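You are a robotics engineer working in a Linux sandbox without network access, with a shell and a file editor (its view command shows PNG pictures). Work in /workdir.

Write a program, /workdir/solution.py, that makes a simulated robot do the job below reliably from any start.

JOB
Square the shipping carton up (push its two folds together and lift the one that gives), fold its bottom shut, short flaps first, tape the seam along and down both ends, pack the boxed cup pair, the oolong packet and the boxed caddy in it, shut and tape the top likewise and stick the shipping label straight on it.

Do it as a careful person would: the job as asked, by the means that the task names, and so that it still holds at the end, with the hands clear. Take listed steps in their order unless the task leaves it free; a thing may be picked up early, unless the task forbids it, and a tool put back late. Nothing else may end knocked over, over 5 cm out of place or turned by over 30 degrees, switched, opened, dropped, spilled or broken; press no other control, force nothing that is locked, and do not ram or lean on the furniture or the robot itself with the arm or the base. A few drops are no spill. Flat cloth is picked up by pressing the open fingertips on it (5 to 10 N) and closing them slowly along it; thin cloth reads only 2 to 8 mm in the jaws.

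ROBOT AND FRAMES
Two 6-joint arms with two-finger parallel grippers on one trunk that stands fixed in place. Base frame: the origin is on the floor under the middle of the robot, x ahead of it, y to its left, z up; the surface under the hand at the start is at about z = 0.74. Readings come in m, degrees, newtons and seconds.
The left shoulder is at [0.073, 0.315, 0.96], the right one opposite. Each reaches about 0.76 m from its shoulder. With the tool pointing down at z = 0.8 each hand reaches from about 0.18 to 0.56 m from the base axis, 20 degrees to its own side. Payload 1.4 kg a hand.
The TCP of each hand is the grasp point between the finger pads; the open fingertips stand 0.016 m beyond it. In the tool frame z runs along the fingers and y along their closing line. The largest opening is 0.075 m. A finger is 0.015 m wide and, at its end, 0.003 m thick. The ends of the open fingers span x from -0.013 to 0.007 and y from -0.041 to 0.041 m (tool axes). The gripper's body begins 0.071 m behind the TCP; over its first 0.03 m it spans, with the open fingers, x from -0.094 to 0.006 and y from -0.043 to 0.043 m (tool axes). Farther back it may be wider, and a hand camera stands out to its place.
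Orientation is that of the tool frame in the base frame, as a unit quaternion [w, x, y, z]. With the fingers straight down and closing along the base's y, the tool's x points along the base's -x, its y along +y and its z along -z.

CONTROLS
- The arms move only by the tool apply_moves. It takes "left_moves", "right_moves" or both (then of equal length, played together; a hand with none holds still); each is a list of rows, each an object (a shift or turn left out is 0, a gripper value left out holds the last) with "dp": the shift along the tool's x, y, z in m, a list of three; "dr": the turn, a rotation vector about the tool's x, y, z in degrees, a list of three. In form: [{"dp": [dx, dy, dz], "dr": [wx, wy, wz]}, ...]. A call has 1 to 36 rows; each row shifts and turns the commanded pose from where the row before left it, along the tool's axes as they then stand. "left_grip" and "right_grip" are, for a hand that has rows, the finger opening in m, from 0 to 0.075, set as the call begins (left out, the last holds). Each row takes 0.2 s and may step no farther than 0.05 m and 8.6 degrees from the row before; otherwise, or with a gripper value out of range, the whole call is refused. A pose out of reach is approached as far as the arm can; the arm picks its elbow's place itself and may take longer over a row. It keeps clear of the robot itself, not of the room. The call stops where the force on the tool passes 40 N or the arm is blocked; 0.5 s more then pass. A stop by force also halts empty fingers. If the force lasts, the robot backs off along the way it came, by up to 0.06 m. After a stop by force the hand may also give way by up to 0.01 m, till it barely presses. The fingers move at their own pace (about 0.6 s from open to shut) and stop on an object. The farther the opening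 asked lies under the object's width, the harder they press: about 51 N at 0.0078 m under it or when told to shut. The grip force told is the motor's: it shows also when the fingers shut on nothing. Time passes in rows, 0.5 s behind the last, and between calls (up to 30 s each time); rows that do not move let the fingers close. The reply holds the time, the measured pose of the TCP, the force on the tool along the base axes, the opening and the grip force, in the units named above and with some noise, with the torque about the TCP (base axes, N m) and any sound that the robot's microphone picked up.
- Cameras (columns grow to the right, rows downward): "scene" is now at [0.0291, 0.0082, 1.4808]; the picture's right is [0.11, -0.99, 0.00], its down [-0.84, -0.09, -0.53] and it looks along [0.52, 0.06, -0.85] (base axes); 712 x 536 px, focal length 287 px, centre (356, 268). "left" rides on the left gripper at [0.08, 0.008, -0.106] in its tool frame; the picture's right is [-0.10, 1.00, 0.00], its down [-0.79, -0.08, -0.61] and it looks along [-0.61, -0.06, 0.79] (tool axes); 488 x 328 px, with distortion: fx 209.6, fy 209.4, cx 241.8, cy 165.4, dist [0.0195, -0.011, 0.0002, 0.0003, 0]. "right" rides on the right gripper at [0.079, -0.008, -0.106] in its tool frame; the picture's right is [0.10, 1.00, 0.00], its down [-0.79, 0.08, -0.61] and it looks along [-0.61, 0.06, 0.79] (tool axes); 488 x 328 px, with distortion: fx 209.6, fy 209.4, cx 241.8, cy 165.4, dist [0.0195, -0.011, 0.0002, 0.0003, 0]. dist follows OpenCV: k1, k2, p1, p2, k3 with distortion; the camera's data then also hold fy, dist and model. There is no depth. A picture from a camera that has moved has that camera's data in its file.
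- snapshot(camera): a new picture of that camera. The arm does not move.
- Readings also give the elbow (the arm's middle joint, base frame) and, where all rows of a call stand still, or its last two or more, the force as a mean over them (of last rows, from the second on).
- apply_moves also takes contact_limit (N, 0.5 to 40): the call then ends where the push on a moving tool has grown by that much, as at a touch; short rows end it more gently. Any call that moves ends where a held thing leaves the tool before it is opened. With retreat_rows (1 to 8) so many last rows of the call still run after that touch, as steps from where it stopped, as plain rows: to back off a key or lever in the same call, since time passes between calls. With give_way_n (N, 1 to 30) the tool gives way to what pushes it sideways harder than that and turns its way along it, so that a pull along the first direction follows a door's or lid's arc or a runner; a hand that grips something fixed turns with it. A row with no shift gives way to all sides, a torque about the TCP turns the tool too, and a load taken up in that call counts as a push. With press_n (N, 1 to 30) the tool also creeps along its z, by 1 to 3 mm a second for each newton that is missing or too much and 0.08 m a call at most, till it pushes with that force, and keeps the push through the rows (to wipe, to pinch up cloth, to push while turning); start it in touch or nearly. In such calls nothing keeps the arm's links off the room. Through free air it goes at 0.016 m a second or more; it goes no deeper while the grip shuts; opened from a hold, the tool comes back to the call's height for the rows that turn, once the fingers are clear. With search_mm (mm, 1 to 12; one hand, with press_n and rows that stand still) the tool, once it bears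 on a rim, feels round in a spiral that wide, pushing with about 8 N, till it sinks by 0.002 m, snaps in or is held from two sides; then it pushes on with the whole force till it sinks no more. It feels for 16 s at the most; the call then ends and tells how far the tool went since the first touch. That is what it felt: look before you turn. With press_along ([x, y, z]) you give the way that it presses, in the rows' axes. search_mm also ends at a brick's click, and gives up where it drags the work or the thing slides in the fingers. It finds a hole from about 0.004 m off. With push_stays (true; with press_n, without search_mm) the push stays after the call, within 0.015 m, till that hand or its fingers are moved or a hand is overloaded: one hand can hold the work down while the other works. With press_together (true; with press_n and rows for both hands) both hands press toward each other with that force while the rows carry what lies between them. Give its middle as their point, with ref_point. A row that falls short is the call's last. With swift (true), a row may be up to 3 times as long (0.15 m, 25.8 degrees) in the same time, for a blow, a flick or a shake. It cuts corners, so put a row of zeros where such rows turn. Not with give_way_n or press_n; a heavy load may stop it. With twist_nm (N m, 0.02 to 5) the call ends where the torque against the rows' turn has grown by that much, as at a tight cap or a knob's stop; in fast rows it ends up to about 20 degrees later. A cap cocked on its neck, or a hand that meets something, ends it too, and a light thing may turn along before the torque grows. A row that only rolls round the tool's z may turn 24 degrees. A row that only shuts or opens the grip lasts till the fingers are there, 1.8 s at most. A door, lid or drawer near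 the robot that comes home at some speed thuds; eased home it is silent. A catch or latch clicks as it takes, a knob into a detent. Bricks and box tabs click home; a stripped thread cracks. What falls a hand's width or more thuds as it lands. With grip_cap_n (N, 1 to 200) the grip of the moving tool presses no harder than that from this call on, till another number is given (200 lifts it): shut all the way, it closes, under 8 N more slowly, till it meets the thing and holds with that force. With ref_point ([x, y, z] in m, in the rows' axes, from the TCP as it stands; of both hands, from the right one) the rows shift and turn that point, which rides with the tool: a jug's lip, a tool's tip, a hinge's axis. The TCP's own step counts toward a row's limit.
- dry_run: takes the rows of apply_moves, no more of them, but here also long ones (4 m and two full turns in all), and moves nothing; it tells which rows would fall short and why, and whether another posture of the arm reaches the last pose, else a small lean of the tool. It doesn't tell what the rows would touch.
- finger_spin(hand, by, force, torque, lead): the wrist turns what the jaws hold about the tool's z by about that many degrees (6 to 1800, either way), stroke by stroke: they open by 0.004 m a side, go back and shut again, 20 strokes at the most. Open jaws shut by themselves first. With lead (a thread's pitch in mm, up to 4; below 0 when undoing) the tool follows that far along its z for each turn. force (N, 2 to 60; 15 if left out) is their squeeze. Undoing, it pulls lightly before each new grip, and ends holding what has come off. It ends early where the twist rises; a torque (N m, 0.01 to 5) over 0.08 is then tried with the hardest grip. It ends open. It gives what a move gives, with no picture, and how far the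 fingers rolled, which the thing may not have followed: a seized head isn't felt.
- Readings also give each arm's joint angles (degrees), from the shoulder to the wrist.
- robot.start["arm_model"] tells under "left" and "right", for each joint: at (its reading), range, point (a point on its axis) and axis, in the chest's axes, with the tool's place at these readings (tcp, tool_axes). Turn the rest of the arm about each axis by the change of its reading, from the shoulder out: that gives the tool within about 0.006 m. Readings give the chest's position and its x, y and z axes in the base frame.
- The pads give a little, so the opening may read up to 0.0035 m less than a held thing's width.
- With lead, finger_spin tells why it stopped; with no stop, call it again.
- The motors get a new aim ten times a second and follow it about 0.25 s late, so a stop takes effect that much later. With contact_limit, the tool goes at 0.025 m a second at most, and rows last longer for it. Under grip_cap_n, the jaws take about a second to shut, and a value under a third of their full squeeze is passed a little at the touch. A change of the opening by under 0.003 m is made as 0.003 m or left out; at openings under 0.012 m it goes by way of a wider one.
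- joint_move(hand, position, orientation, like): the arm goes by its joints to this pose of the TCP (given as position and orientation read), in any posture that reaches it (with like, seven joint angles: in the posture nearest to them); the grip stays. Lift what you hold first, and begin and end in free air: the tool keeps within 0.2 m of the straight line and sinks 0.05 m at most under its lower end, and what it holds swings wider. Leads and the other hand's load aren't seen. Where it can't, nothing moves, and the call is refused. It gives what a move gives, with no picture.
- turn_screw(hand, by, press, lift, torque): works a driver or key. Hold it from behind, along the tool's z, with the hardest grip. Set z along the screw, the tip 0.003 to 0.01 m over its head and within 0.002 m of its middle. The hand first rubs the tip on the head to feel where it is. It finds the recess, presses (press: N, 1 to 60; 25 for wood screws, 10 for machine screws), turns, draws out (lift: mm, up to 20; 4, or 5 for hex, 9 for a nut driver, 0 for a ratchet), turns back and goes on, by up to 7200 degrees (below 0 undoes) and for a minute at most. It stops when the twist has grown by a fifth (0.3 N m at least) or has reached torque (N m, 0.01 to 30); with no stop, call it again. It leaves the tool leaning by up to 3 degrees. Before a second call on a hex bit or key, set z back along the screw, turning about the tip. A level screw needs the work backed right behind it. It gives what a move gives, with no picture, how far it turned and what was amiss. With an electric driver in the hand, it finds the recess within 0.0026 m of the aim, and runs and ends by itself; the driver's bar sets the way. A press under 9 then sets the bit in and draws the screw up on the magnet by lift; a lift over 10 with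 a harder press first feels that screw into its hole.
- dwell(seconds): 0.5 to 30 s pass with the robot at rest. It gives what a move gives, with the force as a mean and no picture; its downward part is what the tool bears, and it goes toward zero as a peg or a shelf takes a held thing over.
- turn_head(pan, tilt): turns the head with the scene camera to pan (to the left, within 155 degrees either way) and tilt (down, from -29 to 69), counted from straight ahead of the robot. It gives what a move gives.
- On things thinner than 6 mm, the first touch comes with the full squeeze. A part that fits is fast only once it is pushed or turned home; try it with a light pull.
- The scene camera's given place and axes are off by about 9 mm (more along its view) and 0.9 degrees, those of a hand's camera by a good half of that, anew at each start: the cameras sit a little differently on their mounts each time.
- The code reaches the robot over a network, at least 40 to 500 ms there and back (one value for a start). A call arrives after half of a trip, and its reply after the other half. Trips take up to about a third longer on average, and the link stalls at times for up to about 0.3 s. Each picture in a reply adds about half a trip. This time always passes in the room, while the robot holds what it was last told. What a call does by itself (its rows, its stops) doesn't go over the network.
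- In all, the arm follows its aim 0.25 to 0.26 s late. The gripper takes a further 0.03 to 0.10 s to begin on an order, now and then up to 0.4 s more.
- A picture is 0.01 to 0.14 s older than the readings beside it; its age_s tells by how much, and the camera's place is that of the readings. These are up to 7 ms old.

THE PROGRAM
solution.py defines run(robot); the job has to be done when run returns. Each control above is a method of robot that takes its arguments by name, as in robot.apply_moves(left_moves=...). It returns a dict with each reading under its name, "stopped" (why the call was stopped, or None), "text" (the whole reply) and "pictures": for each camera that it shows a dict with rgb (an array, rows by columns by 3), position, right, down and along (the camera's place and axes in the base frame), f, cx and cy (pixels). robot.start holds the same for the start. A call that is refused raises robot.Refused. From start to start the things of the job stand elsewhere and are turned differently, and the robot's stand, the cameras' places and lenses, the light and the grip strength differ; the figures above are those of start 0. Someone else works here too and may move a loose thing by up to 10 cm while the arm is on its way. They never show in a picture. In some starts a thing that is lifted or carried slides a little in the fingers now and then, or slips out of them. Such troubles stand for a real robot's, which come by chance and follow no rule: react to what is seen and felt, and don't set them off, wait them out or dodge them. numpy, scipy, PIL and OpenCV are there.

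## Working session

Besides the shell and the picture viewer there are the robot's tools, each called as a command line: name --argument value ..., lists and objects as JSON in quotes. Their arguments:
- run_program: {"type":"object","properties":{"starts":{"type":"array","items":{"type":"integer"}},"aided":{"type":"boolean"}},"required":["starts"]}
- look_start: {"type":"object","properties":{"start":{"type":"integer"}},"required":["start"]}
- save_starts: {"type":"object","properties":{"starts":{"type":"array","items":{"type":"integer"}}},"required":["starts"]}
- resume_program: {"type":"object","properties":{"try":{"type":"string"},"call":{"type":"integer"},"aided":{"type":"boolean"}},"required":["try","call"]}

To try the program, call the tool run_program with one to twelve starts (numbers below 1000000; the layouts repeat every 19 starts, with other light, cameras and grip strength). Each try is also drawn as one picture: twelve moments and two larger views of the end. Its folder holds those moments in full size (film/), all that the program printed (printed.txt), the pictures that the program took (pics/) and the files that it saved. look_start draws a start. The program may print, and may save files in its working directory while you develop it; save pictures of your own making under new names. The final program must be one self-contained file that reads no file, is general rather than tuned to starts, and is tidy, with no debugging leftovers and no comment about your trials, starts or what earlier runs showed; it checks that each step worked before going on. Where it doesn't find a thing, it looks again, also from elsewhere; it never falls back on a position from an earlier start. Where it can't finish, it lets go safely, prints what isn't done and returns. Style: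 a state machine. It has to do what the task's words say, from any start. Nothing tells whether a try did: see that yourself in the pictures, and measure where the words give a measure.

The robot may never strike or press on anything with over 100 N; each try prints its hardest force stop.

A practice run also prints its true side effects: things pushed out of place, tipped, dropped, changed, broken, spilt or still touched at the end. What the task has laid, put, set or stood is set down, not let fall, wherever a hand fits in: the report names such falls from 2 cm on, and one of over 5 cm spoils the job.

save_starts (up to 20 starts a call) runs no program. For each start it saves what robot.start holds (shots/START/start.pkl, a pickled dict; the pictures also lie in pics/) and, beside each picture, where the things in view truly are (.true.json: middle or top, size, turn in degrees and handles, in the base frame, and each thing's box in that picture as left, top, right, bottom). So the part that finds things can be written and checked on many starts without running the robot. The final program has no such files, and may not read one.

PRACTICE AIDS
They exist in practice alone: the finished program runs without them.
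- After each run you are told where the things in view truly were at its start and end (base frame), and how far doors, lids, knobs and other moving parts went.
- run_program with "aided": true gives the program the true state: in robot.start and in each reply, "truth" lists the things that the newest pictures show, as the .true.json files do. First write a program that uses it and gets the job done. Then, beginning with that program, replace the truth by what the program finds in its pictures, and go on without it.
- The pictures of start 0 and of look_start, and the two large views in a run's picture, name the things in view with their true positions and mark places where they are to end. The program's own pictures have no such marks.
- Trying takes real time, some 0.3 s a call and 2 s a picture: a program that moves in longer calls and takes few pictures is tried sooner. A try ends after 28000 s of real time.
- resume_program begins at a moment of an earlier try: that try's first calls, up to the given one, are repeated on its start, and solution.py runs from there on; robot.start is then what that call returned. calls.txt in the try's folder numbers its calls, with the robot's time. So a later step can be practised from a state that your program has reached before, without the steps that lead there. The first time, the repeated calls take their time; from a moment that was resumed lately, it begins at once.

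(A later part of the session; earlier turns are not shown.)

run_program --starts '[76,77,78,79,80,81,82,84,85,86,87,88]' --aided true

```text
start 76: the program ran to its end; ended at 1436 s after 855 calls; force stops 0; side effects: none; picture: runs/092_start76/film.png
truly, at the start (base frame, m): shipping carton middle [0.422, 0.078, 0.742], turned -93.0 degrees; boxed cup pair middle [0.329, 0.247, 0.759], turned 157.0 degrees; shipping carton inside top [0.38, 0.08, 0.813], turned -93.0 degrees; oolong packet middle [0.51, 0.299, 0.757], turned -54.0 degrees; boxed caddy middle [0.57, 0.409, 0.76], turned 164.0 degrees; shipping label middle [0.629, -0.316, 0.815], turned -88.0 degrees; infuser basket middle [0.335, 0.6, 0.758], turned 90.0 degrees; shipping carton back bottom flap middle [0.331, -0.058, 0.751], turned to 0.0 degrees (shut 90.0, open 0.0); crank handle middle [0.335, 0.679, 0.77], turned 90.0 degrees; millstone lid middle [0.345, 0.51, 0.752], turned 90.0 degrees; shipping carton back wall middle [0.415, -0.062, 0.751], turned to 178.0 degrees (shut 90.0, open 0.0); shipping carton front bottom flap middle [0.338, 0.082, 0.742], turned to 0.0 degrees (shut 90.0, open 0.0); parts holder middle [0.335, 0.725, 0.757], turned -90.0 degrees; shipping carton left bottom flap middle [0.343, 0.112, 0.748], turned to 0.0 degrees (shut 90.0, open 0.0); millstone bowl middle [0.475, 0.524, 0.771], turned -30.0 degrees; shipping carton left wall middle [0.423, 0.108, 0.748], turned to 2.0 degrees (shut 90.0, open 0.0)
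truly, at the end (base frame, m): shipping carton middle [0.472, 0.002, 0.79], turned -85.0 degrees; shipping label middle [0.364, -0.008, 0.84], turned 5.0 degrees; tasting cup middle [0.24, -0.5, 0.754], turned 90.0 degrees; tasting cup middle [0.32, -0.5, 0.754], turned 90.0 degrees; tasting cup middle [0.24, -0.58, 0.754], turned 90.0 degrees; millstone lid middle [0.345, 0.51, 0.752], turned 90.0 degrees; tasting cup middle [0.32, -0.58, 0.754], turned 90.0 degrees; tasting cup middle [0.4, -0.5, 0.754], turned 90.0 degrees; infuser basket middle [0.335, 0.6, 0.758], turned 90.0 degrees; red tape gun middle [0.427, -0.276, 0.769], turned 4.0 degrees; tasting cup middle [0.4, -0.58, 0.754], turned 90.0 degrees; millstone bowl middle [0.475, 0.524, 0.771], turned -30.0 degrees; little teapot middle [0.489, -0.544, 0.765], turned -82.0 degrees; shipping carton right wall middle [0.409, -0.106, 0.79], turned to 90.0 degrees (shut 90.0, open 0.0); shipping carton right top flap middle [0.406, -0.07, 0.834], turned to 89.8 degrees (shut 90.0, open 0.0); shipping carton left wall middle [0.391, 0.097, 0.79], turned to 90.0 degrees (shut 90.0, open 0.0)
truly, parts that move: shipping carton back bottom flap turns from 90 (shut) to 0 (open) degrees: 0 at the start, -0.2 to 90.3 on the way, 90 at the end; shipping carton back wall turns from 90 (shut) to 0 (open) degrees: 178 at the start, 45 to 178 on the way, 90 at the end; shipping carton front bottom flap turns from 90 (shut) to 0 (open) degrees: 0 at the start, 0 to 90.3 on the way, 90 at the end; shipping carton left bottom flap turns from 90 (shut) to 0 (open) degrees: 0 at the start, 0 to 106.2 on the way, 89.7 at the end; shipping carton left wall turns from 90 (shut) to 0 (open) degrees: 2 at the start, 2 to 135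 on the way, 90 at the end; shipping carton left top flap turns from 90 (shut) to 0 (open) degrees: 0 at the start, 0 to 101.4 on the way, 89.8 at the end; shipping carton front top flap turns from 90 (shut) to 0 (open) degrees: 0 at the start, -5.2 to 90.3 on the way, 90.1 at the end; shipping carton back top flap turns from 90 (shut) to 0 (open) degrees: 0 at the start, 0 to 90.3 on the way, 90.1 at the end
the carton is packed, taped and labelled

start 77: the program ran to its end; ended at 605 s after 352 calls; force stops 0; side effects: none; picture: runs/092_start77/film.png
truly, at the start (base frame, m): shipping carton middle [0.427, -0.006, 0.742], turned -76.0 degrees; boxed cup pair middle [0.467, 0.31, 0.759], turned 175.0 degrees; shipping carton inside top [0.386, -0.016, 0.813], turned -76.0 degrees; oolong packet middle [0.515, 0.208, 0.757], turned 43.0 degrees; boxed caddy middle [0.577, 0.317, 0.76], turned 152.0 degrees; shipping carton back bottom flap middle [0.379, -0.162, 0.751], turned to 0.0 degrees (shut 90.0, open 0.0); shipping carton front bottom flap middle [0.346, -0.026, 0.742], turned to 0.0 degrees (shut 90.0, open 0.0); shipping carton left bottom flap middle [0.342, 0.004, 0.748], turned to 0.0 degrees (shut 90.0, open 0.0); shipping carton back wall middle [0.461, -0.142, 0.751], turned to 178.0 degrees (shut 90.0, open 0.0); shipping carton left wall middle [0.42, 0.023, 0.748], turned to 2.0 degrees (shut 90.0, open 0.0); infuser basket middle [0.385, 0.55, 0.758], turned 90.0 degrees; millstone lid middle [0.395, 0.46, 0.752], turned 90.0 degrees; crank handle middle [0.385, 0.629, 0.77], turned 90.0 degrees; shipping carton back top flap middle [0.542, -0.122, 0.751], turned to 0.0 degrees (shut 90.0, open 0.0); shipping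 carton front top flap middle [0.508, 0.014, 0.742], turned to 0.0 degrees (shut 90.0, open 0.0); shipping carton left top flap middle [0.497, 0.042, 0.748], turned to 0.0 degrees (shut 90.0, open 0.0)
truly, at the end (base frame, m): shipping carton middle [0.374, 0.029, 0.859], turned -108.0 degrees; boxed cup pair middle [0.492, 0.373, 0.759], turned 120.0 degrees; oolong packet middle [0.35, 0.357, 0.757], turned 90.0 degrees; boxed caddy middle [0.577, 0.317, 0.76], turned 152.0 degrees; shipping label middle [0.676, -0.386, 0.815], turned -90.0 degrees; tasting cup middle [0.29, -0.55, 0.754], turned 90.0 degrees; millstone lid middle [0.395, 0.46, 0.752], turned 90.0 degrees; tasting cup middle [0.37, -0.55, 0.754], turned 90.0 degrees; infuser basket middle [0.385, 0.55, 0.758], turned 90.0 degrees; tasting cup middle [0.29, -0.63, 0.754], turned 90.0 degrees; tasting cup middle [0.37, -0.63, 0.754], turned 90.0 degrees; tasting cup middle [0.45, -0.55, 0.754], turned 90.0 degrees; red tape gun middle [0.48, -0.342, 0.769], turned -1.0 degrees; shipping carton right wall middle [0.412, -0.088, 0.859], turned to 92.5 degrees (shut 90.0, open 0.0); millstone bowl middle [0.525, 0.474, 0.771], turned -30.0 degrees; tasting cup middle [0.45, -0.63, 0.754], turned 90.0 degrees
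truly, parts that move: shipping carton back bottom flap turns from 90 (shut) to 0 (open) degrees: 0 at the start, -1.5 to 0 on the way, -1.5 at the end; shipping carton front bottom flap turns from 90 (shut) to 0 (open) degrees: 0 at the start, 0 to 50.2 on the way, 23.4 at the end; shipping carton left bottom flap turns from 90 (shut) to 0 (open) degrees: 0 at the start, 0 to 106.5 on the way, 76.7 at the end; shipping carton back wall turns from 90 (shut) to 0 (open) degrees: 178 at the start, 45 to 178 on the way, 87.5 at the end; shipping carton left wall turns from 90 (shut) to 0 (open) degrees: 2 at the start, 2 to 135 on the way, 92.5 at the end; shipping carton back top flap turns from 90 (shut) to 0 (open) degrees: 0 at the start, 0 to 19.3 on the way, 7.6 at the end; shipping carton front top flap turns from 90 (shut) to 0 (open) degrees: 0 at the start, -8 to 1.2 on the way, 1.1 at the end; shipping carton left top flap turns from 90 (shut) to 0 (open) degrees: 0 at the start, 0 to 1.5 on the way, 0.9 at the end
folding the bottom: the carton lies on another side
folding the bottom: fp and xp are not of the same length.
folding the bottom: fp and xp are not of the same length.
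folding the bottom: fp and xp are not of the same length.
folding the bottom: fp and xp are not of the same length.
not done: folding the bottom, taping the bottom, packing, folding the top, taping the top, labelling, putting the tape gun back

start 78: the program ran to its end; ended at 1494 s after 822 calls; force stops 0; side effects: none; picture: runs/092_start78/film.png
truly, at the start (base frame, m): shipping carton middle [0.451, 0.109, 0.742], turned -90.0 degrees; boxed cup pair middle [0.312, 0.384, 0.759], turned -35.0 degrees; shipping carton inside top [0.408, 0.109, 0.813], turned -90.0 degrees; oolong packet middle [0.453, 0.318, 0.757], turned 132.0 degrees; boxed caddy middle [0.554, 0.417, 0.76], turned -129.0 degrees; shipping label middle [0.628, -0.335, 0.815], turned -90.0 degrees; shipping carton back bottom flap middle [0.366, -0.03, 0.751], turned to 0.0 degrees (shut 90.0, open 0.0); shipping carton front bottom flap middle [0.367, 0.109, 0.742], turned to 0.0 degrees (shut 90.0, open 0.0); shipping carton left bottom flap middle [0.371, 0.14, 0.748], turned to 0.0 degrees (shut 90.0, open 0.0); shipping carton back wall middle [0.45, -0.031, 0.751], turned to 178.0 degrees (shut 90.0, open 0.0); infuser basket middle [0.335, 0.6, 0.758], turned 90.0 degrees; millstone lid middle [0.345, 0.51, 0.752], turned 90.0 degrees; crank handle middle [0.335, 0.679, 0.77], turned 90.0 degrees; shipping carton left wall middle [0.451, 0.139, 0.748], turned to 2.0 degrees (shut 90.0, open 0.0); shipping carton back top flap middle [0.534, -0.031, 0.751], turned to 0.0 degrees (shut 90.0, open 0.0); millstone bowl middle [0.475, 0.524, 0.771], turned -30.0 degrees
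truly, at the end (base frame, m): shipping carton middle [0.486, 0.002, 0.79], turned -85.0 degrees; shipping label middle [0.378, -0.007, 0.84], turned 5.0 degrees; tasting cup middle [0.24, -0.5, 0.754], turned 90.0 degrees; tasting cup middle [0.32, -0.5, 0.754], turned 90.0 degrees; millstone lid middle [0.345, 0.51, 0.752], turned 90.0 degrees; tasting cup middle [0.24, -0.58, 0.754], turned 90.0 degrees; tasting cup middle [0.32, -0.58, 0.754], turned 90.0 degrees; tasting cup middle [0.4, -0.5, 0.754], turned 90.0 degrees; infuser basket middle [0.335, 0.6, 0.758], turned 90.0 degrees; red tape gun middle [0.425, -0.292, 0.769], turned -1.0 degrees; tasting cup middle [0.4, -0.58, 0.754], turned 90.0 degrees; millstone bowl middle [0.475, 0.524, 0.771], turned -30.0 degrees; little teapot middle [0.489, -0.544, 0.765], turned -82.0 degrees; shipping carton left wall middle [0.405, 0.097, 0.79], turned to 89.9 degrees (shut 90.0, open 0.0); shipping carton right wall middle [0.424, -0.106, 0.79], turned to 89.9 degrees (shut 90.0, open 0.0); parts holder middle [0.335, 0.725, 0.757], turned -90.0 degrees
truly, parts that move: shipping carton back bottom flap turns from 90 (shut) to 0 (open) degrees: 0 at the start, -0.9 to 90.3 on the way, 90 at the end; shipping carton front bottom flap turns from 90 (shut) to 0 (open) degrees: 0 at the start, 0 to 90.3 on the way, 90 at the end; shipping carton left bottom flap turns from 90 (shut) to 0 (open) degrees: 0 at the start, 0 to 106.3 on the way, 89.7 at the end; shipping carton back wall turns from 90 (shut) to 0 (open) degrees: 178 at the start, 45 to 178 on the way, 90.1 at the end; shipping carton left wall turns from 90 (shut) to 0 (open) degrees: 2 at the start, 2 to 135 on the way, 89.9 at the end; shipping carton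 back top flap turns from 90 (shut) to 0 (open) degrees: 0 at the start, 0 to 90.3 on the way, 90.1 at the end; shipping carton left top flap turns from 90 (shut) to 0 (open) degrees: 0 at the start, 0 to 101.3 on the way, 89.8 at the end; shipping carton front top flap turns from 90 (shut) to 0 (open) degrees: 0 at the start, -5.1 to 90.3 on the way, 90.1 at the end
the carton is packed, taped and labelled

start 79: the program ran to its end; ended at 1699 s after 974 calls; force stops 0; side effects: none; picture: runs/092_start79/film.png
truly, at the start (base frame, m): shipping carton middle [0.331, 0.196, 0.742], turned -63.0 degrees; boxed cup pair middle [0.276, 0.435, 0.759], turned -117.0 degrees; shipping carton inside top [0.294, 0.177, 0.813], turned -63.0 degrees; oolong packet middle [0.476, 0.343, 0.757], turned 88.0 degrees; boxed caddy middle [0.454, 0.524, 0.76], turned -99.0 degrees; shipping label middle [0.583, -0.2, 0.815], turned -94.0 degrees; shipping carton back bottom flap middle [0.319, 0.033, 0.751], turned to 0.0 degrees (shut 90.0, open 0.0); shipping carton left wall middle [0.318, 0.223, 0.748], turned to 2.0 degrees (shut 90.0, open 0.0); shipping carton front bottom flap middle [0.256, 0.158, 0.742], turned to 0.0 degrees (shut 90.0, open 0.0); shipping carton left top flap middle [0.389, 0.258, 0.748], turned to 0.0 degrees (shut 90.0, open 0.0); shipping carton back wall middle [0.394, 0.071, 0.751], turned to 178.0 degrees (shut 90.0, open 0.0); shipping carton left bottom flap middle [0.246, 0.187, 0.748], turned to 0.0 degrees (shut 90.0, open 0.0); shipping carton front top flap middle [0.406, 0.233, 0.742], turned to 0.0 degrees (shut 90.0, open 0.0); shipping carton back top flap middle [0.469, 0.108, 0.751], turned to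 0.0 degrees (shut 90.0, open 0.0); red tape gun middle [0.379, -0.154, 0.769], turned -2.0 degrees; millstone lid middle [0.295, 0.61, 0.752], turned 90.0 degrees
truly, at the end (base frame, m): shipping carton middle [0.482, 0.058, 0.79], turned -85.0 degrees; shipping label middle [0.367, 0.049, 0.84], turned 6.0 degrees; tasting cup middle [0.19, -0.4, 0.754], turned 90.0 degrees; tasting cup middle [0.19, -0.48, 0.754], turned 90.0 degrees; tasting cup middle [0.27, -0.4, 0.754], turned 90.0 degrees; tasting cup middle [0.27, -0.48, 0.754], turned 90.0 degrees; tasting cup middle [0.35, -0.4, 0.754], turned 90.0 degrees; tasting cup middle [0.35, -0.48, 0.754], turned 90.0 degrees; millstone lid middle [0.295, 0.61, 0.752], turned 90.0 degrees; little teapot middle [0.439, -0.444, 0.765], turned -82.0 degrees; shipping carton left wall middle [0.402, 0.153, 0.79], turned to 89.9 degrees (shut 90.0, open 0.0); shipping carton left top flap middle [0.405, 0.118, 0.834], turned to 89.8 degrees (shut 90.0, open 0.0); millstone bowl middle [0.425, 0.624, 0.771], turned -30.0 degrees; infuser basket middle [0.285, 0.7, 0.758], turned 90.0 degrees; little teapot lid middle [0.445, -0.56, 0.754], turned 90.0 degrees; lined presentation box middle [0.28, -0.7, 0.759], turned -90.0 degrees
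truly, parts that move: shipping carton back bottom flap turns from 90 (shut) to 0 (open) degrees: 0 at the start, -0.3 to 90.3 on the way, 90 at the end; shipping carton left wall turns from 90 (shut) to 0 (open) degrees: 2 at the start, 2 to 135 on the way, 89.9 at the end; shipping carton front bottom flap turns from 90 (shut) to 0 (open) degrees: 0 at the start, 0 to 90.3 on the way, 90 at the end; shipping carton left top flap turns from 90 (shut) to 0 (open) degrees: 0 at the start, 0 to 101.3 on the way, 89.8 at the end; shipping carton back wall turns from 90 (shut) to 0 (open) degrees: 178 at the start, 45 to 178 on the way, 90.1 at the end; shipping carton left bottom flap turns from 90 (shut) to 0 (open) degrees: 0 at the start, 0 to 105.9 on the way, 89.7 at the end; shipping carton front top flap turns from 90 (shut) to 0 (open) degrees: 0 at the start, -5.6 to 90.3 on the way, 90.1 at the end; shipping carton back top flap turns from 90 (shut) to 0 (open) degrees: 0 at the start, 0 to 90.4 on the way, 90.2 at the end
squaring the carton: the carton has not opened
squaring the carton: the carton has not opened
taping the top: tape is missing on the left end
the carton is packed, taped and labelled

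start 80: the program ran to its end; ended at 1511 s after 863 calls; force stops 0; side effects: none; picture: runs/092_start80/film.png
truly, at the start (base frame, m): shipping carton middle [0.476, 0.105, 0.742], turned -76.0 degrees; boxed cup pair middle [0.46, 0.397, 0.759], turned -154.0 degrees; shipping carton inside top [0.435, 0.095, 0.813], turned -76.0 degrees; oolong packet middle [0.589, 0.274, 0.757], turned 7.0 degrees; boxed caddy middle [0.68, 0.384, 0.76], turned 14.0 degrees; shipping label middle [0.734, -0.338, 0.815], turned -90.0 degrees; infuser basket middle [0.435, 0.6, 0.758], turned 90.0 degrees; shipping carton back bottom flap middle [0.428, -0.051, 0.751], turned to 0.0 degrees (shut 90.0, open 0.0); crank handle middle [0.435, 0.679, 0.77], turned 90.0 degrees; shipping carton right bottom flap middle [0.439, -0.079, 0.744], turned to -0.0 degrees (shut 90.0, open 0.0); millstone lid middle [0.445, 0.51, 0.752], turned 90.0 degrees; shipping carton front bottom flap middle [0.395, 0.085, 0.742], turned to 0.0 degrees (shut 90.0, open 0.0); shipping carton left bottom flap middle [0.391, 0.115, 0.748], turned to 0.0 degrees (shut 90.0, open 0.0); parts holder middle [0.435, 0.725, 0.757], turned -90.0 degrees; shipping carton back wall middle [0.51, -0.031, 0.751], turned to 178.0 degrees (shut 90.0, open 0.0); shipping carton left wall middle [0.469, 0.135, 0.748], turned to 2.0 degrees (shut 90.0, open 0.0)
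truly, at the end (base frame, m): shipping carton middle [0.556, -0.017, 0.79], turned -86.0 degrees; shipping label middle [0.451, -0.022, 0.84], turned 5.0 degrees; tasting cup middle [0.34, -0.5, 0.754], turned 90.0 degrees; tasting cup middle [0.34, -0.58, 0.754], turned 90.0 degrees; tasting cup middle [0.42, -0.5, 0.754], turned 90.0 degrees; millstone lid middle [0.445, 0.51, 0.752], turned 90.0 degrees; tasting cup middle [0.42, -0.58, 0.754], turned 90.0 degrees; infuser basket middle [0.435, 0.6, 0.758], turned 90.0 degrees; tasting cup middle [0.5, -0.5, 0.754], turned 90.0 degrees; tasting cup middle [0.5, -0.58, 0.754], turned 90.0 degrees; millstone bowl middle [0.575, 0.524, 0.771], turned -30.0 degrees
truly, parts that move: shipping carton back bottom flap turns from 90 (shut) to 0 (open) degrees: 0 at the start, -1.4 to 90.3 on the way, 90 at the end; shipping carton right bottom flap turns from 90 (shut) to 0 (open) degrees: -0 at the start, -0 to 106.4 on the way, 89.7 at the end; shipping carton front bottom flap turns from 90 (shut) to 0 (open) degrees: 0 at the start, 0 to 90.3 on the way, 90 at the end; shipping carton left bottom flap turns from 90 (shut) to 0 (open) degrees: 0 at the start, 0 to 106 on the way, 89.7 at the end; shipping carton back wall turns from 90 (shut) to 0 (open) degrees: 178 at the start, 45 to 178 on the way, 90 at the end; shipping carton left wall turns from 90 (shut) to 0 (open) degrees: 2 at the start, 2 to 135 on the way, 90 at the end; shipping carton left top flap turns from 90 (shut) to 0 (open) degrees: 0 at the start, 0 to 101.3 on the way, 89.8 at the end; shipping carton front top flap turns from 90 (shut) to 0 (open) degrees: 0 at the start, -4.2 to 90.3 on the way, 90.1 at the end
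packing: the boxed cup pair is not where it was
the carton is packed, taped and labelled

start 81: the program ran to its end; ended at 2337 s after 1306 calls; force stops 0; side effects: none; picture: runs/092_start81/film.png
truly, at the start (base frame, m): boxed cup pair middle [0.399, 0.315, 0.759], turned -71.0 degrees; shipping carton inside top [0.443, 0.125, 0.813], turned -90.0 degrees; oolong packet middle [0.572, 0.315, 0.757], turned -108.0 degrees; boxed caddy middle [0.662, 0.374, 0.76], turned 99.0 degrees; shipping label middle [0.678, -0.285, 0.815], turned -90.0 degrees; shipping carton back bottom flap middle [0.401, -0.015, 0.751], turned to 0.0 degrees (shut 90.0, open 0.0); shipping carton left bottom flap middle [0.405, 0.155, 0.748], turned to 0.0 degrees (shut 90.0, open 0.0); shipping carton front bottom flap middle [0.401, 0.125, 0.742], turned to 0.0 degrees (shut 90.0, open 0.0); shipping carton back wall middle [0.485, -0.015, 0.751], turned to 178.0 degrees (shut 90.0, open 0.0); shipping carton left wall middle [0.485, 0.155, 0.748], turned to 2.0 degrees (shut 90.0, open 0.0); red tape gun middle [0.479, -0.239, 0.769], turned 0.0 degrees; shipping carton back top flap middle [0.569, -0.015, 0.751], turned to 0.0 degrees (shut 90.0, open 0.0); millstone lid middle [0.395, 0.56, 0.752], turned 90.0 degrees; shipping carton left top flap middle [0.565, 0.155, 0.748], turned to 0.0 degrees (shut 90.0, open 0.0); shipping carton front top flap middle [0.569, 0.125, 0.742], turned to 0.0 degrees (shut 90.0, open 0.0)
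truly, at the end (base frame, m): shipping carton middle [0.481, 0.151, 0.79], turned -99.0 degrees; boxed cup pair middle [0.412, 0.202, 0.766], turned -98.0 degrees; oolong packet middle [0.415, 0.202, 0.802], turned -98.0 degrees; boxed caddy middle [0.664, 0.369, 0.76], turned 112.0 degrees; shipping label middle [0.678, -0.285, 0.815], turned -90.0 degrees; tasting cup middle [0.29, -0.45, 0.754], turned 90.0 degrees; tasting cup middle [0.29, -0.53, 0.754], turned 90.0 degrees; tasting cup middle [0.37, -0.45, 0.754], turned 90.0 degrees; shipping carton back top flap middle [0.339, 0.173, 0.874], turned to 0.8 degrees (shut 90.0, open 0.0); shipping carton left top flap middle [0.425, 0.262, 0.87], turned to 0.7 degrees (shut 90.0, open 0.0); tasting cup middle [0.37, -0.53, 0.754], turned 90.0 degrees; shipping carton back wall middle [0.338, 0.173, 0.79], turned to 90.1 degrees (shut 90.0, open 0.0); shipping carton left wall middle [0.425, 0.263, 0.79], turned to 89.9 degrees (shut 90.0, open 0.0); tasting cup middle [0.45, -0.45, 0.754], turned 90.0 degrees; millstone lid middle [0.395, 0.56, 0.752], turned 90.0 degrees; tasting cup middle [0.45, -0.53, 0.754], turned 90.0 degrees
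truly, parts that move: shipping carton back bottom flap turns from 90 (shut) to 0 (open) degrees: 0 at the start, -1.5 to 90.3 on the way, 90 at the end; shipping carton left bottom flap turns from 90 (shut) to 0 (open) degrees: 0 at the start, 0 to 105.2 on the way, 89.7 at the end; shipping carton front bottom flap turns from 90 (shut) to 0 (open) degrees: 0 at the start, -1 to 90.4 on the way, 90.1 at the end; shipping carton back wall turns from 90 (shut) to 0 (open) degrees: 178 at the start, 45 to 178 on the way, 90.1 at the end; shipping carton left wall turns from 90 (shut) to 0 (open) degrees: 2 at the start, 2 to 135 on the way, 89.9 at the end; shipping carton back top flap turns from 90 (shut) to 0 (open) degrees: 0 at the start, 0 to 10.7 on the way, 0.8 at the end; shipping carton left top flap turns from 90 (shut) to 0 (open) degrees: 0 at the start, 0 to 1.9 on the way, 0.7 at the end; shipping carton front top flap turns from 90 (shut) to 0 (open) degrees: 0 at the start, -4.5 to 1.6 on the way, 0.8 at the end
packing: there is no room to take the boxed caddy
packing: there is no room to take the boxed caddy
packing: there is no room to take the boxed caddy
packing: there is no room to take the boxed caddy
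packing: there is no room to take the boxed caddy
packing: there is no room to take the boxed caddy
packing: there is no room to take the boxed caddy
packing: there is no room to take the boxed caddy
packing: there is no room to take the boxed caddy
packing: there is no room to take the boxed caddy
packing: there is no room to take the boxed caddy
packing: there is no room to take the boxed caddy
packing: there is no room to take the boxed caddy
packing: there is no room to take the boxed caddy
not done: packing, folding the top, taping the top, labelling, putting the tape gun back

start 82: the program ran to its end; ended at 1492 s after 819 calls; force stops 0; side effects: none; picture: runs/092_start82/film.png
truly, at the start (base frame, m): shipping carton middle [0.329, -0.032, 0.742], turned -94.0 degrees; boxed cup pair middle [0.3, 0.202, 0.759], turned -160.0 degrees; shipping carton inside top [0.287, -0.029, 0.813], turned -94.0 degrees; oolong packet middle [0.421, 0.125, 0.757], turned 171.0 degrees; boxed caddy middle [0.463, 0.236, 0.76], turned 9.0 degrees; shipping label middle [0.581, -0.43, 0.815], turned -91.0 degrees; shipping carton back wall middle [0.318, -0.172, 0.751], turned to 178.0 degrees (shut 90.0, open 0.0); shipping carton left wall middle [0.332, -0.002, 0.748], turned to 2.0 degrees (shut 90.0, open 0.0); shipping carton left bottom flap middle [0.252, 0.004, 0.748], turned to 0.0 degrees (shut 90.0, open 0.0); shipping carton back bottom flap middle [0.235, -0.165, 0.751], turned to 0.0 degrees (shut 90.0, open 0.0); shipping carton back top flap middle [0.402, -0.178, 0.751], turned to 0.0 degrees (shut 90.0, open 0.0); shipping carton front bottom flap middle [0.246, -0.026, 0.742], turned to 0.0 degrees (shut 90.0, open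 0.0); shipping carton left top flap middle [0.411, -0.009, 0.748], turned to 0.0 degrees (shut 90.0, open 0.0); shipping carton front top flap middle [0.413, -0.039, 0.742], turned to 0.0 degrees (shut 90.0, open 0.0); carton leaflet middle [0.587, -0.035, 0.886], turned -92.0 degrees; millstone lid middle [0.295, 0.41, 0.752], turned 90.0 degrees
truly, at the end (base frame, m): shipping carton middle [0.429, -0.091, 0.79], turned -86.0 degrees; shipping label middle [0.32, -0.092, 0.84], turned 4.0 degrees; millstone lid middle [0.295, 0.41, 0.752], turned 90.0 degrees; infuser basket middle [0.285, 0.5, 0.758], turned 90.0 degrees; crank handle middle [0.285, 0.579, 0.77], turned 90.0 degrees; red tape gun middle [0.38, -0.407, 0.769], turned 2.0 degrees; millstone bowl middle [0.425, 0.424, 0.771], turned -30.0 degrees; tasting cup middle [0.19, -0.6, 0.754], turned 90.0 degrees; tasting cup middle [0.27, -0.6, 0.754], turned 90.0 degrees; shipping carton right wall middle [0.364, -0.197, 0.79], turned to 89.9 degrees (shut 90.0, open 0.0); shipping carton right top flap middle [0.362, -0.162, 0.834], turned to 89.8 degrees (shut 90.0, open 0.0); parts holder middle [0.285, 0.625, 0.757], turned -90.0 degrees; tasting cup middle [0.35, -0.6, 0.754], turned 90.0 degrees; shipping carton back top flap middle [0.321, -0.098, 0.838], turned to 90.0 degrees (shut 90.0, open 0.0); tasting cup middle [0.19, -0.68, 0.754], turned 90.0 degrees; tasting cup middle [0.27, -0.68, 0.754], turned 90.0 degrees
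truly, parts that move: shipping carton back wall turns from 90 (shut) to 0 (open) degrees: 178 at the start, 45 to 178 on the way, 90.1 at the end; shipping carton left wall turns from 90 (shut) to 0 (open) degrees: 2 at the start, 2 to 135 on the way, 89.9 at the end; shipping carton left bottom flap turns from 90 (shut) to 0 (open) degrees: 0 at the start, 0 to 106.2 on the way, 89.7 at the end; shipping carton back bottom flap turns from 90 (shut) to 0 (open) degrees: 0 at the start, 0 to 90.3 on the way, 90 at the end; shipping carton back top flap turns from 90 (shut) to 0 (open) degrees: 0 at the start, 0 to 90.3 on the way, 90 at the end; shipping carton front bottom flap turns from 90 (shut) to 0 (open) degrees: 0 at the start, 0 to 90.3 on the way, 90 at the end; shipping carton left top flap turns from 90 (shut) to 0 (open) degrees: 0 at the start, 0 to 101.3 on the way, 89.8 at the end; shipping carton front top flap turns from 90 (shut) to 0 (open) degrees: 0 at the start, -4.2 to 90.3 on the way, 90.1 at the end
the carton is packed, taped and labelled

start 84: the program ran to its end; ended at 1929 s after 919 calls; force stops 0; side effects: none; picture: runs/092_start84/film.png
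truly, at the start (base frame, m): shipping carton middle [0.331, 0.105, 0.742], turned -65.0 degrees; boxed cup pair middle [0.346, 0.405, 0.759], turned -32.0 degrees; shipping carton inside top [0.293, 0.087, 0.813], turned -65.0 degrees; oolong packet middle [0.367, 0.287, 0.757], turned 94.0 degrees; boxed caddy middle [0.265, 0.3, 0.76], turned 158.0 degrees; shipping label middle [0.578, -0.268, 0.815], turned -88.0 degrees; shipping carton front bottom flap middle [0.255, 0.069, 0.742], turned to 0.0 degrees (shut 90.0, open 0.0); shipping carton back bottom flap middle [0.315, -0.057, 0.751], turned to 0.0 degrees (shut 90.0, open 0.0); shipping carton left bottom flap middle [0.246, 0.098, 0.748], turned to 0.0 degrees (shut 90.0, open 0.0); shipping carton back wall middle [0.39, -0.021, 0.751], turned to 178.0 degrees (shut 90.0, open 0.0); shipping carton left wall middle [0.318, 0.132, 0.748], turned to 2.0 degrees (shut 90.0, open 0.0); shipping carton left top flap middle [0.39, 0.167, 0.748], turned to 0.0 degrees (shut 90.0, open 0.0); shipping carton front top flap middle [0.407, 0.141, 0.742], turned to 0.0 degrees (shut 90.0, open 0.0); shipping carton back top flap middle [0.466, 0.015, 0.751], turned to 0.0 degrees (shut 90.0, open 0.0); millstone lid middle [0.295, 0.56, 0.752], turned 90.0 degrees; carton leaflet middle [0.587, 0.202, 0.886], turned -86.0 degrees
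truly, at the end (base frame, m): shipping carton middle [0.477, -0.021, 0.79], turned -84.0 degrees; shipping label middle [0.37, -0.025, 0.84], turned 6.0 degrees; tasting cup middle [0.19, -0.45, 0.754], turned 90.0 degrees; tasting cup middle [0.27, -0.45, 0.754], turned 90.0 degrees; tasting cup middle [0.19, -0.53, 0.754], turned 90.0 degrees; tasting cup middle [0.27, -0.53, 0.754], turned 90.0 degrees; tasting cup middle [0.35, -0.45, 0.754], turned 90.0 degrees; millstone lid middle [0.295, 0.56, 0.752], turned 90.0 degrees; tasting cup middle [0.35, -0.53, 0.754], turned 90.0 degrees; little teapot middle [0.44, -0.494, 0.765], turned -86.0 degrees; red tape gun middle [0.384, -0.232, 0.769], turned -3.0 degrees; millstone bowl middle [0.425, 0.574, 0.771], turned -30.0 degrees; shipping carton right wall middle [0.416, -0.13, 0.79], turned to 89.9 degrees (shut 90.0, open 0.0); little teapot lid middle [0.445, -0.61, 0.754], turned 90.0 degrees; shipping carton right top flap middle [0.412, -0.094, 0.834], turned to 89.8 degrees (shut 90.0, open 0.0); lined presentation box middle [0.28, -0.75, 0.759], turned -90.0 degrees
truly, parts that move: shipping carton front bottom flap turns from 90 (shut) to 0 (open) degrees: 0 at the start, 0 to 90.3 on the way, 90 at the end; shipping carton back bottom flap turns from 90 (shut) to 0 (open) degrees: 0 at the start, 0 to 90.3 on the way, 90 at the end; shipping carton left bottom flap turns from 90 (shut) to 0 (open) degrees: 0 at the start, 0 to 105.5 on the way, 89.7 at the end; shipping carton back wall turns from 90 (shut) to 0 (open) degrees: 178 at the start, 45 to 178 on the way, 90.1 at the end; shipping carton left wall turns from 90 (shut) to 0 (open) degrees: 2 at the start, 2 to 135 on the way, 89.9 at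 the end; shipping carton left top flap turns from 90 (shut) to 0 (open) degrees: 0 at the start, 0 to 101.4 on the way, 89.8 at the end; shipping carton front top flap turns from 90 (shut) to 0 (open) degrees: 0 at the start, -5.6 to 90.3 on the way, 90.1 at the end; shipping carton back top flap turns from 90 (shut) to 0 (open) degrees: 0 at the start, 0 to 90.3 on the way, 90.1 at the end
squaring the carton: what the left hand held has slipped out
taping the bottom: the tape gun has slid in the fingers
the carton is packed, taped and labelled

start 85: the program ran to its end; ended at 1590 s after 913 calls; force stops 0; side effects: none; picture: runs/092_start85/film.png
truly, at the start (base frame, m): shipping carton middle [0.416, -0.017, 0.742], turned -82.0 degrees; boxed cup pair middle [0.382, 0.282, 0.759], turned 160.0 degrees; shipping carton inside top [0.374, -0.023, 0.813], turned -82.0 degrees; oolong packet middle [0.361, 0.174, 0.757], turned 26.0 degrees; boxed caddy middle [0.503, 0.284, 0.76], turned -13.0 degrees; shipping label middle [0.631, -0.425, 0.815], turned -91.0 degrees; infuser basket middle [0.335, 0.5, 0.758], turned 90.0 degrees; crank handle middle [0.335, 0.579, 0.77], turned 90.0 degrees; millstone lid middle [0.345, 0.41, 0.752], turned 90.0 degrees; shipping carton back bottom flap middle [0.352, -0.168, 0.751], turned to 0.0 degrees (shut 90.0, open 0.0); shipping carton front bottom flap middle [0.333, -0.029, 0.742], turned to 0.0 degrees (shut 90.0, open 0.0); shipping carton left bottom flap middle [0.333, 0.001, 0.748], turned to 0.0 degrees (shut 90.0, open 0.0); parts holder middle [0.335, 0.625, 0.757], turned -90.0 degrees; millstone bowl middle [0.475, 0.424, 0.771], turned -30.0 degrees; shipping carton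 back wall middle [0.435, -0.156, 0.751], turned to 178.0 degrees (shut 90.0, open 0.0); shipping carton left wall middle [0.412, 0.012, 0.748], turned to 2.0 degrees (shut 90.0, open 0.0)
truly, at the end (base frame, m): shipping carton middle [0.477, -0.086, 0.79], turned -86.0 degrees; shipping label middle [0.366, -0.091, 0.84], turned 4.0 degrees; millstone lid middle [0.345, 0.41, 0.752], turned 90.0 degrees; infuser basket middle [0.335, 0.5, 0.758], turned 90.0 degrees; tasting cup middle [0.24, -0.6, 0.754], turned 90.0 degrees; tasting cup middle [0.32, -0.6, 0.754], turned 90.0 degrees; millstone bowl middle [0.475, 0.424, 0.771], turned -30.0 degrees; red tape gun middle [0.445, -0.367, 0.769], turned 2.0 degrees; shipping carton right wall middle [0.413, -0.194, 0.79], turned to 89.9 degrees (shut 90.0, open 0.0); shipping carton right top flap middle [0.411, -0.158, 0.834], turned to 89.8 degrees (shut 90.0, open 0.0); parts holder middle [0.335, 0.625, 0.757], turned -90.0 degrees; tasting cup middle [0.4, -0.6, 0.754], turned 90.0 degrees; tasting cup middle [0.24, -0.68, 0.754], turned 90.0 degrees; shipping carton back top flap middle [0.369, -0.095, 0.838], turned to 90.1 degrees (shut 90.0, open 0.0); tasting cup middle [0.32, -0.68, 0.754], turned 90.0 degrees; shipping carton back wall middle [0.334, -0.098, 0.79], turned to 90.1 degrees (shut 90.0, open 0.0)
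truly, parts that move: shipping carton back bottom flap turns from 90 (shut) to 0 (open) degrees: 0 at the start, 0 to 90.3 on the way, 90 at the end; shipping carton front bottom flap turns from 90 (shut) to 0 (open) degrees: 0 at the start, 0 to 90.3 on the way, 90 at the end; shipping carton left bottom flap turns from 90 (shut) to 0 (open) degrees: 0 at the start, 0 to 106.6 on the way, 89.7 at the end; shipping carton back wall turns from 90 (shut) to 0 (open) degrees: 178 at the start, 45 to 178 on the way, 90.1 at the end; shipping carton left wall turns from 90 (shut) to 0 (open) degrees: 2 at the start, 2 to 135 on the way, 89.9 at the end; shipping carton left top flap turns from 90 (shut) to 0 (open) degrees: 0 at the start, 0 to 101.3 on the way, 89.8 at the end; shipping carton front top flap turns from 90 (shut) to 0 (open) degrees: 0 at the start, -3.4 to 90.3 on the way, 90.1 at the end; shipping carton back top flap turns from 90 (shut) to 0 (open) degrees: 0 at the start, 0 to 90.4 on the way, 90.1 at the end
squaring the carton: what the left hand held has slipped out
packing: what the left hand held has slipped out
the carton is packed, taped and labelled

start 86: the program ran to its end; ended at 660 s after 353 calls; force stops 0; side effects: none; picture: runs/092_start86/film.png
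truly, at the start (base frame, m): shipping carton middle [0.485, 0.075, 0.742], turned -90.0 degrees; boxed cup pair middle [0.584, 0.243, 0.759], turned -38.0 degrees; shipping carton inside top [0.443, 0.075, 0.813], turned -90.0 degrees; oolong packet middle [0.469, 0.321, 0.757], turned 71.0 degrees; boxed caddy middle [0.639, 0.344, 0.76], turned -95.0 degrees; shipping label middle [0.678, -0.335, 0.815], turned -90.0 degrees; shipping carton back bottom flap middle [0.401, -0.065, 0.751], turned to 0.0 degrees (shut 90.0, open 0.0); shipping carton front bottom flap middle [0.401, 0.075, 0.742], turned to 0.0 degrees (shut 90.0, open 0.0); infuser basket middle [0.385, 0.6, 0.758], turned 90.0 degrees; millstone lid middle [0.395, 0.51, 0.752], turned 90.0 degrees; shipping carton back wall middle [0.485, -0.065, 0.751], turned to 178.0 degrees (shut 90.0, open 0.0); shipping carton left bottom flap middle [0.405, 0.105, 0.748], turned to 0.0 degrees (shut 90.0, open 0.0); crank handle middle [0.385, 0.679, 0.77], turned 90.0 degrees; shipping carton left wall middle [0.485, 0.105, 0.748], turned to 2.0 degrees (shut 90.0, open 0.0); parts holder middle [0.385, 0.725, 0.757], turned -90.0 degrees; millstone bowl middle [0.525, 0.524, 0.771], turned -30.0 degrees
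truly, at the end (base frame, m): shipping carton middle [0.424, 0.003, 0.859], turned -91.0 degrees; boxed cup pair middle [0.335, 0.405, 0.759], turned 90.0 degrees; oolong packet middle [0.517, 0.449, 0.757], turned -89.0 degrees; boxed caddy middle [0.639, 0.344, 0.76], turned -95.0 degrees; shipping label middle [0.678, -0.335, 0.815], turned -90.0 degrees; tasting cup middle [0.29, -0.5, 0.754], turned 90.0 degrees; red tape gun middle [0.375, -0.307, 0.769], turned -50.0 degrees; tasting cup middle [0.37, -0.5, 0.754], turned 90.0 degrees; tasting cup middle [0.29, -0.58, 0.754], turned 90.0 degrees; millstone lid middle [0.395, 0.51, 0.752], turned 90.0 degrees; tasting cup middle [0.37, -0.58, 0.754], turned 90.0 degrees; tasting cup middle [0.45, -0.5, 0.754], turned 90.0 degrees; infuser basket middle [0.385, 0.6, 0.758], turned 90.0 degrees; tasting cup middle [0.45, -0.58, 0.754], turned 90.0 degrees; crank handle middle [0.385, 0.679, 0.77], turned 90.0 degrees; millstone bowl middle [0.525, 0.524, 0.771], turned -30.0 degrees
truly, parts that move: shipping carton back bottom flap turns from 90 (shut) to 0 (open) degrees: 0 at the start, -1.1 to 13.9 on the way, -0.2 at the end; shipping carton front bottom flap turns from 90 (shut) to 0 (open) degrees: 0 at the start, 0 to 50.4 on the way, 18.1 at the end; shipping carton back wall turns from 90 (shut) to 0 (open) degrees: 178 at the start, 45 to 178 on the way, 89.7 at the end; shipping carton left bottom flap turns from 90 (shut) to 0 (open) degrees: 0 at the start, 0 to 106.7 on the way, 79.3 at the end; shipping carton left wall turns from 90 (shut) to 0 (open) degrees: 2 at the start, 2 to 135 on the way, 90.3 at the end; shipping carton left top flap turns from 90 (shut) to 0 (open) degrees: 0 at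 the start, 0 to 1.9 on the way, 1.5 at the end; shipping carton front top flap turns from 90 (shut) to 0 (open) degrees: 0 at the start, -4.8 to 5.4 on the way, 1 at the end; shipping carton right bottom flap turns from 90 (shut) to 0 (open) degrees: -0 at the start, -0 to 112.4 on the way, 81.3 at the end
squaring the carton: the carton is not square
folding the bottom: the carton lies on another side
folding the bottom: the carton lies on another side
folding the bottom: fp and xp are not of the same length.
folding the bottom: fp and xp are not of the same length.
folding the bottom: fp and xp are not of the same length.
folding the bottom: fp and xp are not of the same length.

start 87: the program ran to its end; ended at 1534 s after 774 calls; force stops 0; side effects: none; picture: runs/092_start87/film.png
truly, at the start (base frame, m): shipping carton middle [0.373, 0.114, 0.742], turned -89.0 degrees; boxed cup pair middle [0.375, 0.378, 0.759], turned 131.0 degrees; shipping carton inside top [0.331, 0.113, 0.813], turned -89.0 degrees; oolong packet middle [0.57, 0.375, 0.757], turned -46.0 degrees; boxed caddy middle [0.366, 0.268, 0.76], turned -126.0 degrees; shipping label middle [0.583, -0.34, 0.815], turned -87.0 degrees; shipping carton back bottom flap middle [0.293, -0.028, 0.751], turned to 0.0 degrees (shut 90.0, open 0.0); shipping carton back wall middle [0.376, -0.026, 0.751], turned to 178.0 degrees (shut 90.0, open 0.0); shipping carton left bottom flap middle [0.293, 0.142, 0.748], turned to 0.0 degrees (shut 90.0, open 0.0); shipping carton front bottom flap middle [0.29, 0.112, 0.742], turned to 0.0 degrees (shut 90.0, open 0.0); shipping carton left wall middle [0.373, 0.144, 0.748], turned to 2.0 degrees (shut 90.0, open 0.0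); shipping carton back top flap middle [0.46, -0.024, 0.751], turned to 0.0 degrees (shut 90.0, open 0.0); shipping carton left top flap middle [0.453, 0.146, 0.748], turned to 0.0 degrees (shut 90.0, open 0.0); red tape gun middle [0.378, -0.23, 0.769], turned 1.0 degrees; shipping carton front top flap middle [0.457, 0.116, 0.742], turned to 0.0 degrees (shut 90.0, open 0.0); millstone lid middle [0.295, 0.51, 0.752], turned 90.0 degrees
truly, at the end (base frame, m): shipping carton middle [0.463, -0.024, 0.79], turned -85.0 degrees; shipping label middle [0.354, -0.028, 0.84], turned 5.0 degrees; tasting cup middle [0.19, -0.5, 0.754], turned 90.0 degrees; tasting cup middle [0.27, -0.5, 0.754], turned 90.0 degrees; millstone lid middle [0.295, 0.51, 0.752], turned 90.0 degrees; tasting cup middle [0.35, -0.5, 0.754], turned 90.0 degrees; tasting cup middle [0.19, -0.58, 0.754], turned 90.0 degrees; tasting cup middle [0.27, -0.58, 0.754], turned 90.0 degrees; infuser basket middle [0.285, 0.6, 0.758], turned 90.0 degrees; tasting cup middle [0.35, -0.58, 0.754], turned 90.0 degrees; millstone bowl middle [0.425, 0.524, 0.771], turned -30.0 degrees; red tape gun middle [0.38, -0.227, 0.769], turned 0.0 degrees; little teapot middle [0.439, -0.544, 0.765], turned -82.0 degrees; shipping carton right wall middle [0.4, -0.132, 0.79], turned to 89.9 degrees (shut 90.0, open 0.0); shipping carton right top flap middle [0.397, -0.096, 0.834], turned to 89.8 degrees (shut 90.0, open 0.0); parts holder middle [0.285, 0.725, 0.757], turned -90.0 degrees
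truly, parts that move: shipping carton back bottom flap turns from 90 (shut) to 0 (open) degrees: 0 at the start, -0.1 to 90.3 on the way, 90 at the end; shipping carton back wall turns from 90 (shut) to 0 (open) degrees: 178 at the start, 45 to 178 on the way, 90.1 at the end; shipping carton left bottom flap turns from 90 (shut) to 0 (open) degrees: 0 at the start, 0 to 105.7 on the way, 89.7 at the end; shipping carton front bottom flap turns from 90 (shut) to 0 (open) degrees: 0 at the start, 0 to 90.3 on the way, 90 at the end; shipping carton left wall turns from 90 (shut) to 0 (open) degrees: 2 at the start, 2 to 135 on the way, 89.9 at the end; shipping carton back top flap turns from 90 (shut) to 0 (open) degrees: 0 at the start, 0 to 90.4 on the way, 90.1 at the end; shipping carton left top flap turns from 90 (shut) to 0 (open) degrees: 0 at the start, 0 to 101.3 on the way, 89.8 at the end; shipping carton front top flap turns from 90 (shut) to 0 (open) degrees: 0 at the start, -4.4 to 90.3 on the way, 90.1 at the end
the carton is packed, taped and labelled

start 88: the program ran to its end; ended at 1846 s after 934 calls; force stops 1, the hardest at 40 N; side effects: none; picture: runs/092_start88/film.png
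truly, at the start (base frame, m): shipping carton middle [0.335, -0.025, 0.742], turned -90.0 degrees; boxed cup pair middle [0.235, 0.18, 0.759], turned -90.0 degrees; shipping carton inside top [0.293, -0.025, 0.813], turned -90.0 degrees; oolong packet middle [0.317, 0.211, 0.757], turned 65.0 degrees; boxed caddy middle [0.458, 0.201, 0.76], turned -139.0 degrees; shipping label middle [0.528, -0.435, 0.815], turned -90.0 degrees; shipping carton back bottom flap middle [0.251, -0.165, 0.751], turned to 0.0 degrees (shut 90.0, open 0.0); shipping carton front bottom flap middle [0.251, -0.025, 0.742], turned to 0.0 degrees (shut 90.0, open 0.0); shipping carton left bottom flap middle [0.255, 0.005, 0.748], turned to 0.0 degrees (shut 90.0, open 0.0); shipping carton back wall middle [0.335, -0.165, 0.751], turned to 178.0 degrees (shut 90.0, open 0.0); shipping carton left wall middle [0.335, 0.005, 0.748], turned to 2.0 degrees (shut 90.0, open 0.0); shipping carton left top flap middle [0.415, 0.005, 0.748], turned to 0.0 degrees (shut 90.0, open 0.0); shipping carton back top flap middle [0.419, -0.165, 0.751], turned to 0.0 degrees (shut 90.0, open 0.0); millstone bowl middle [0.375, 0.424, 0.771], turned -30.0 degrees; shipping carton front top flap middle [0.419, -0.025, 0.742], turned to 0.0 degrees (shut 90.0, open 0.0); millstone lid middle [0.245, 0.41, 0.752], turned 90.0 degrees
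truly, at the end (base frame, m): shipping carton middle [0.474, 0.101, 0.79], turned -78.0 degrees; shipping label middle [0.528, -0.435, 0.815], turned -90.0 degrees; millstone lid middle [0.245, 0.41, 0.752], turned 90.0 degrees; infuser basket middle [0.235, 0.5, 0.758], turned 90.0 degrees; millstone bowl middle [0.375, 0.424, 0.771], turned -30.0 degrees; crank handle middle [0.235, 0.579, 0.77], turned 90.0 degrees; red tape gun middle [0.371, -0.358, 0.769], turned -60.0 degrees; tasting cup middle [0.22, -0.6, 0.754], turned 90.0 degrees; tasting cup middle [0.14, -0.6, 0.754], turned 90.0 degrees; tasting cup middle [0.3, -0.6, 0.754], turned 90.0 degrees; parts holder middle [0.235, 0.625, 0.757], turned -90.0 degrees; shipping carton left wall middle [0.383, 0.186, 0.79], turned to 90.1 degrees (shut 90.0, open 0.0); brewer base middle [0.365, 0.605, 0.749], turned -90.0 degrees; shipping carton left top flap middle [0.39, 0.151, 0.836], turned to 87.0 degrees (shut 90.0, open 0.0); brewer cup middle [0.465, 0.48, 0.754], turned 90.0 degrees; tasting cup middle [0.22, -0.68, 0.754], turned 90.0 degrees
truly, parts that move: shipping carton back bottom flap turns from 90 (shut) to 0 (open) degrees: 0 at the start, -0.1 to 90.3 on the way, 90 at the end; shipping carton front bottom flap turns from 90 (shut) to 0 (open) degrees: 0 at the start, 0 to 90.3 on the way, 90 at the end; shipping carton left bottom flap turns from 90 (shut) to 0 (open) degrees: 0 at the start, 0 to 106.9 on the way, 89.7 at the end; shipping carton back wall turns from 90 (shut) to 0 (open) degrees: 178 at the start, 45 to 178 on the way, 89.9 at the end; shipping carton left wall turns from 90 (shut) to 0 (open) degrees: 2 at the start, 2 to 135 on the way, 90.1 at the end; shipping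 carton left top flap turns from 90 (shut) to 0 (open) degrees: 0 at the start, 0 to 101.3 on the way, 87 at the end; shipping carton back top flap turns from 90 (shut) to 0 (open) degrees: 0 at the start, 0 to 90.3 on the way, 51.9 at the end; shipping carton front top flap turns from 90 (shut) to 0 (open) degrees: 0 at the start, -4.8 to 90.3 on the way, 51.7 at the end
taping the bottom: there is no room for this work
taping the bottom: there is no room for this work
taping the bottom: there is no room for this work
taping the top: there is no room for this work
taping the top: there is no room for this work
taping the top: there is no room for this work
```

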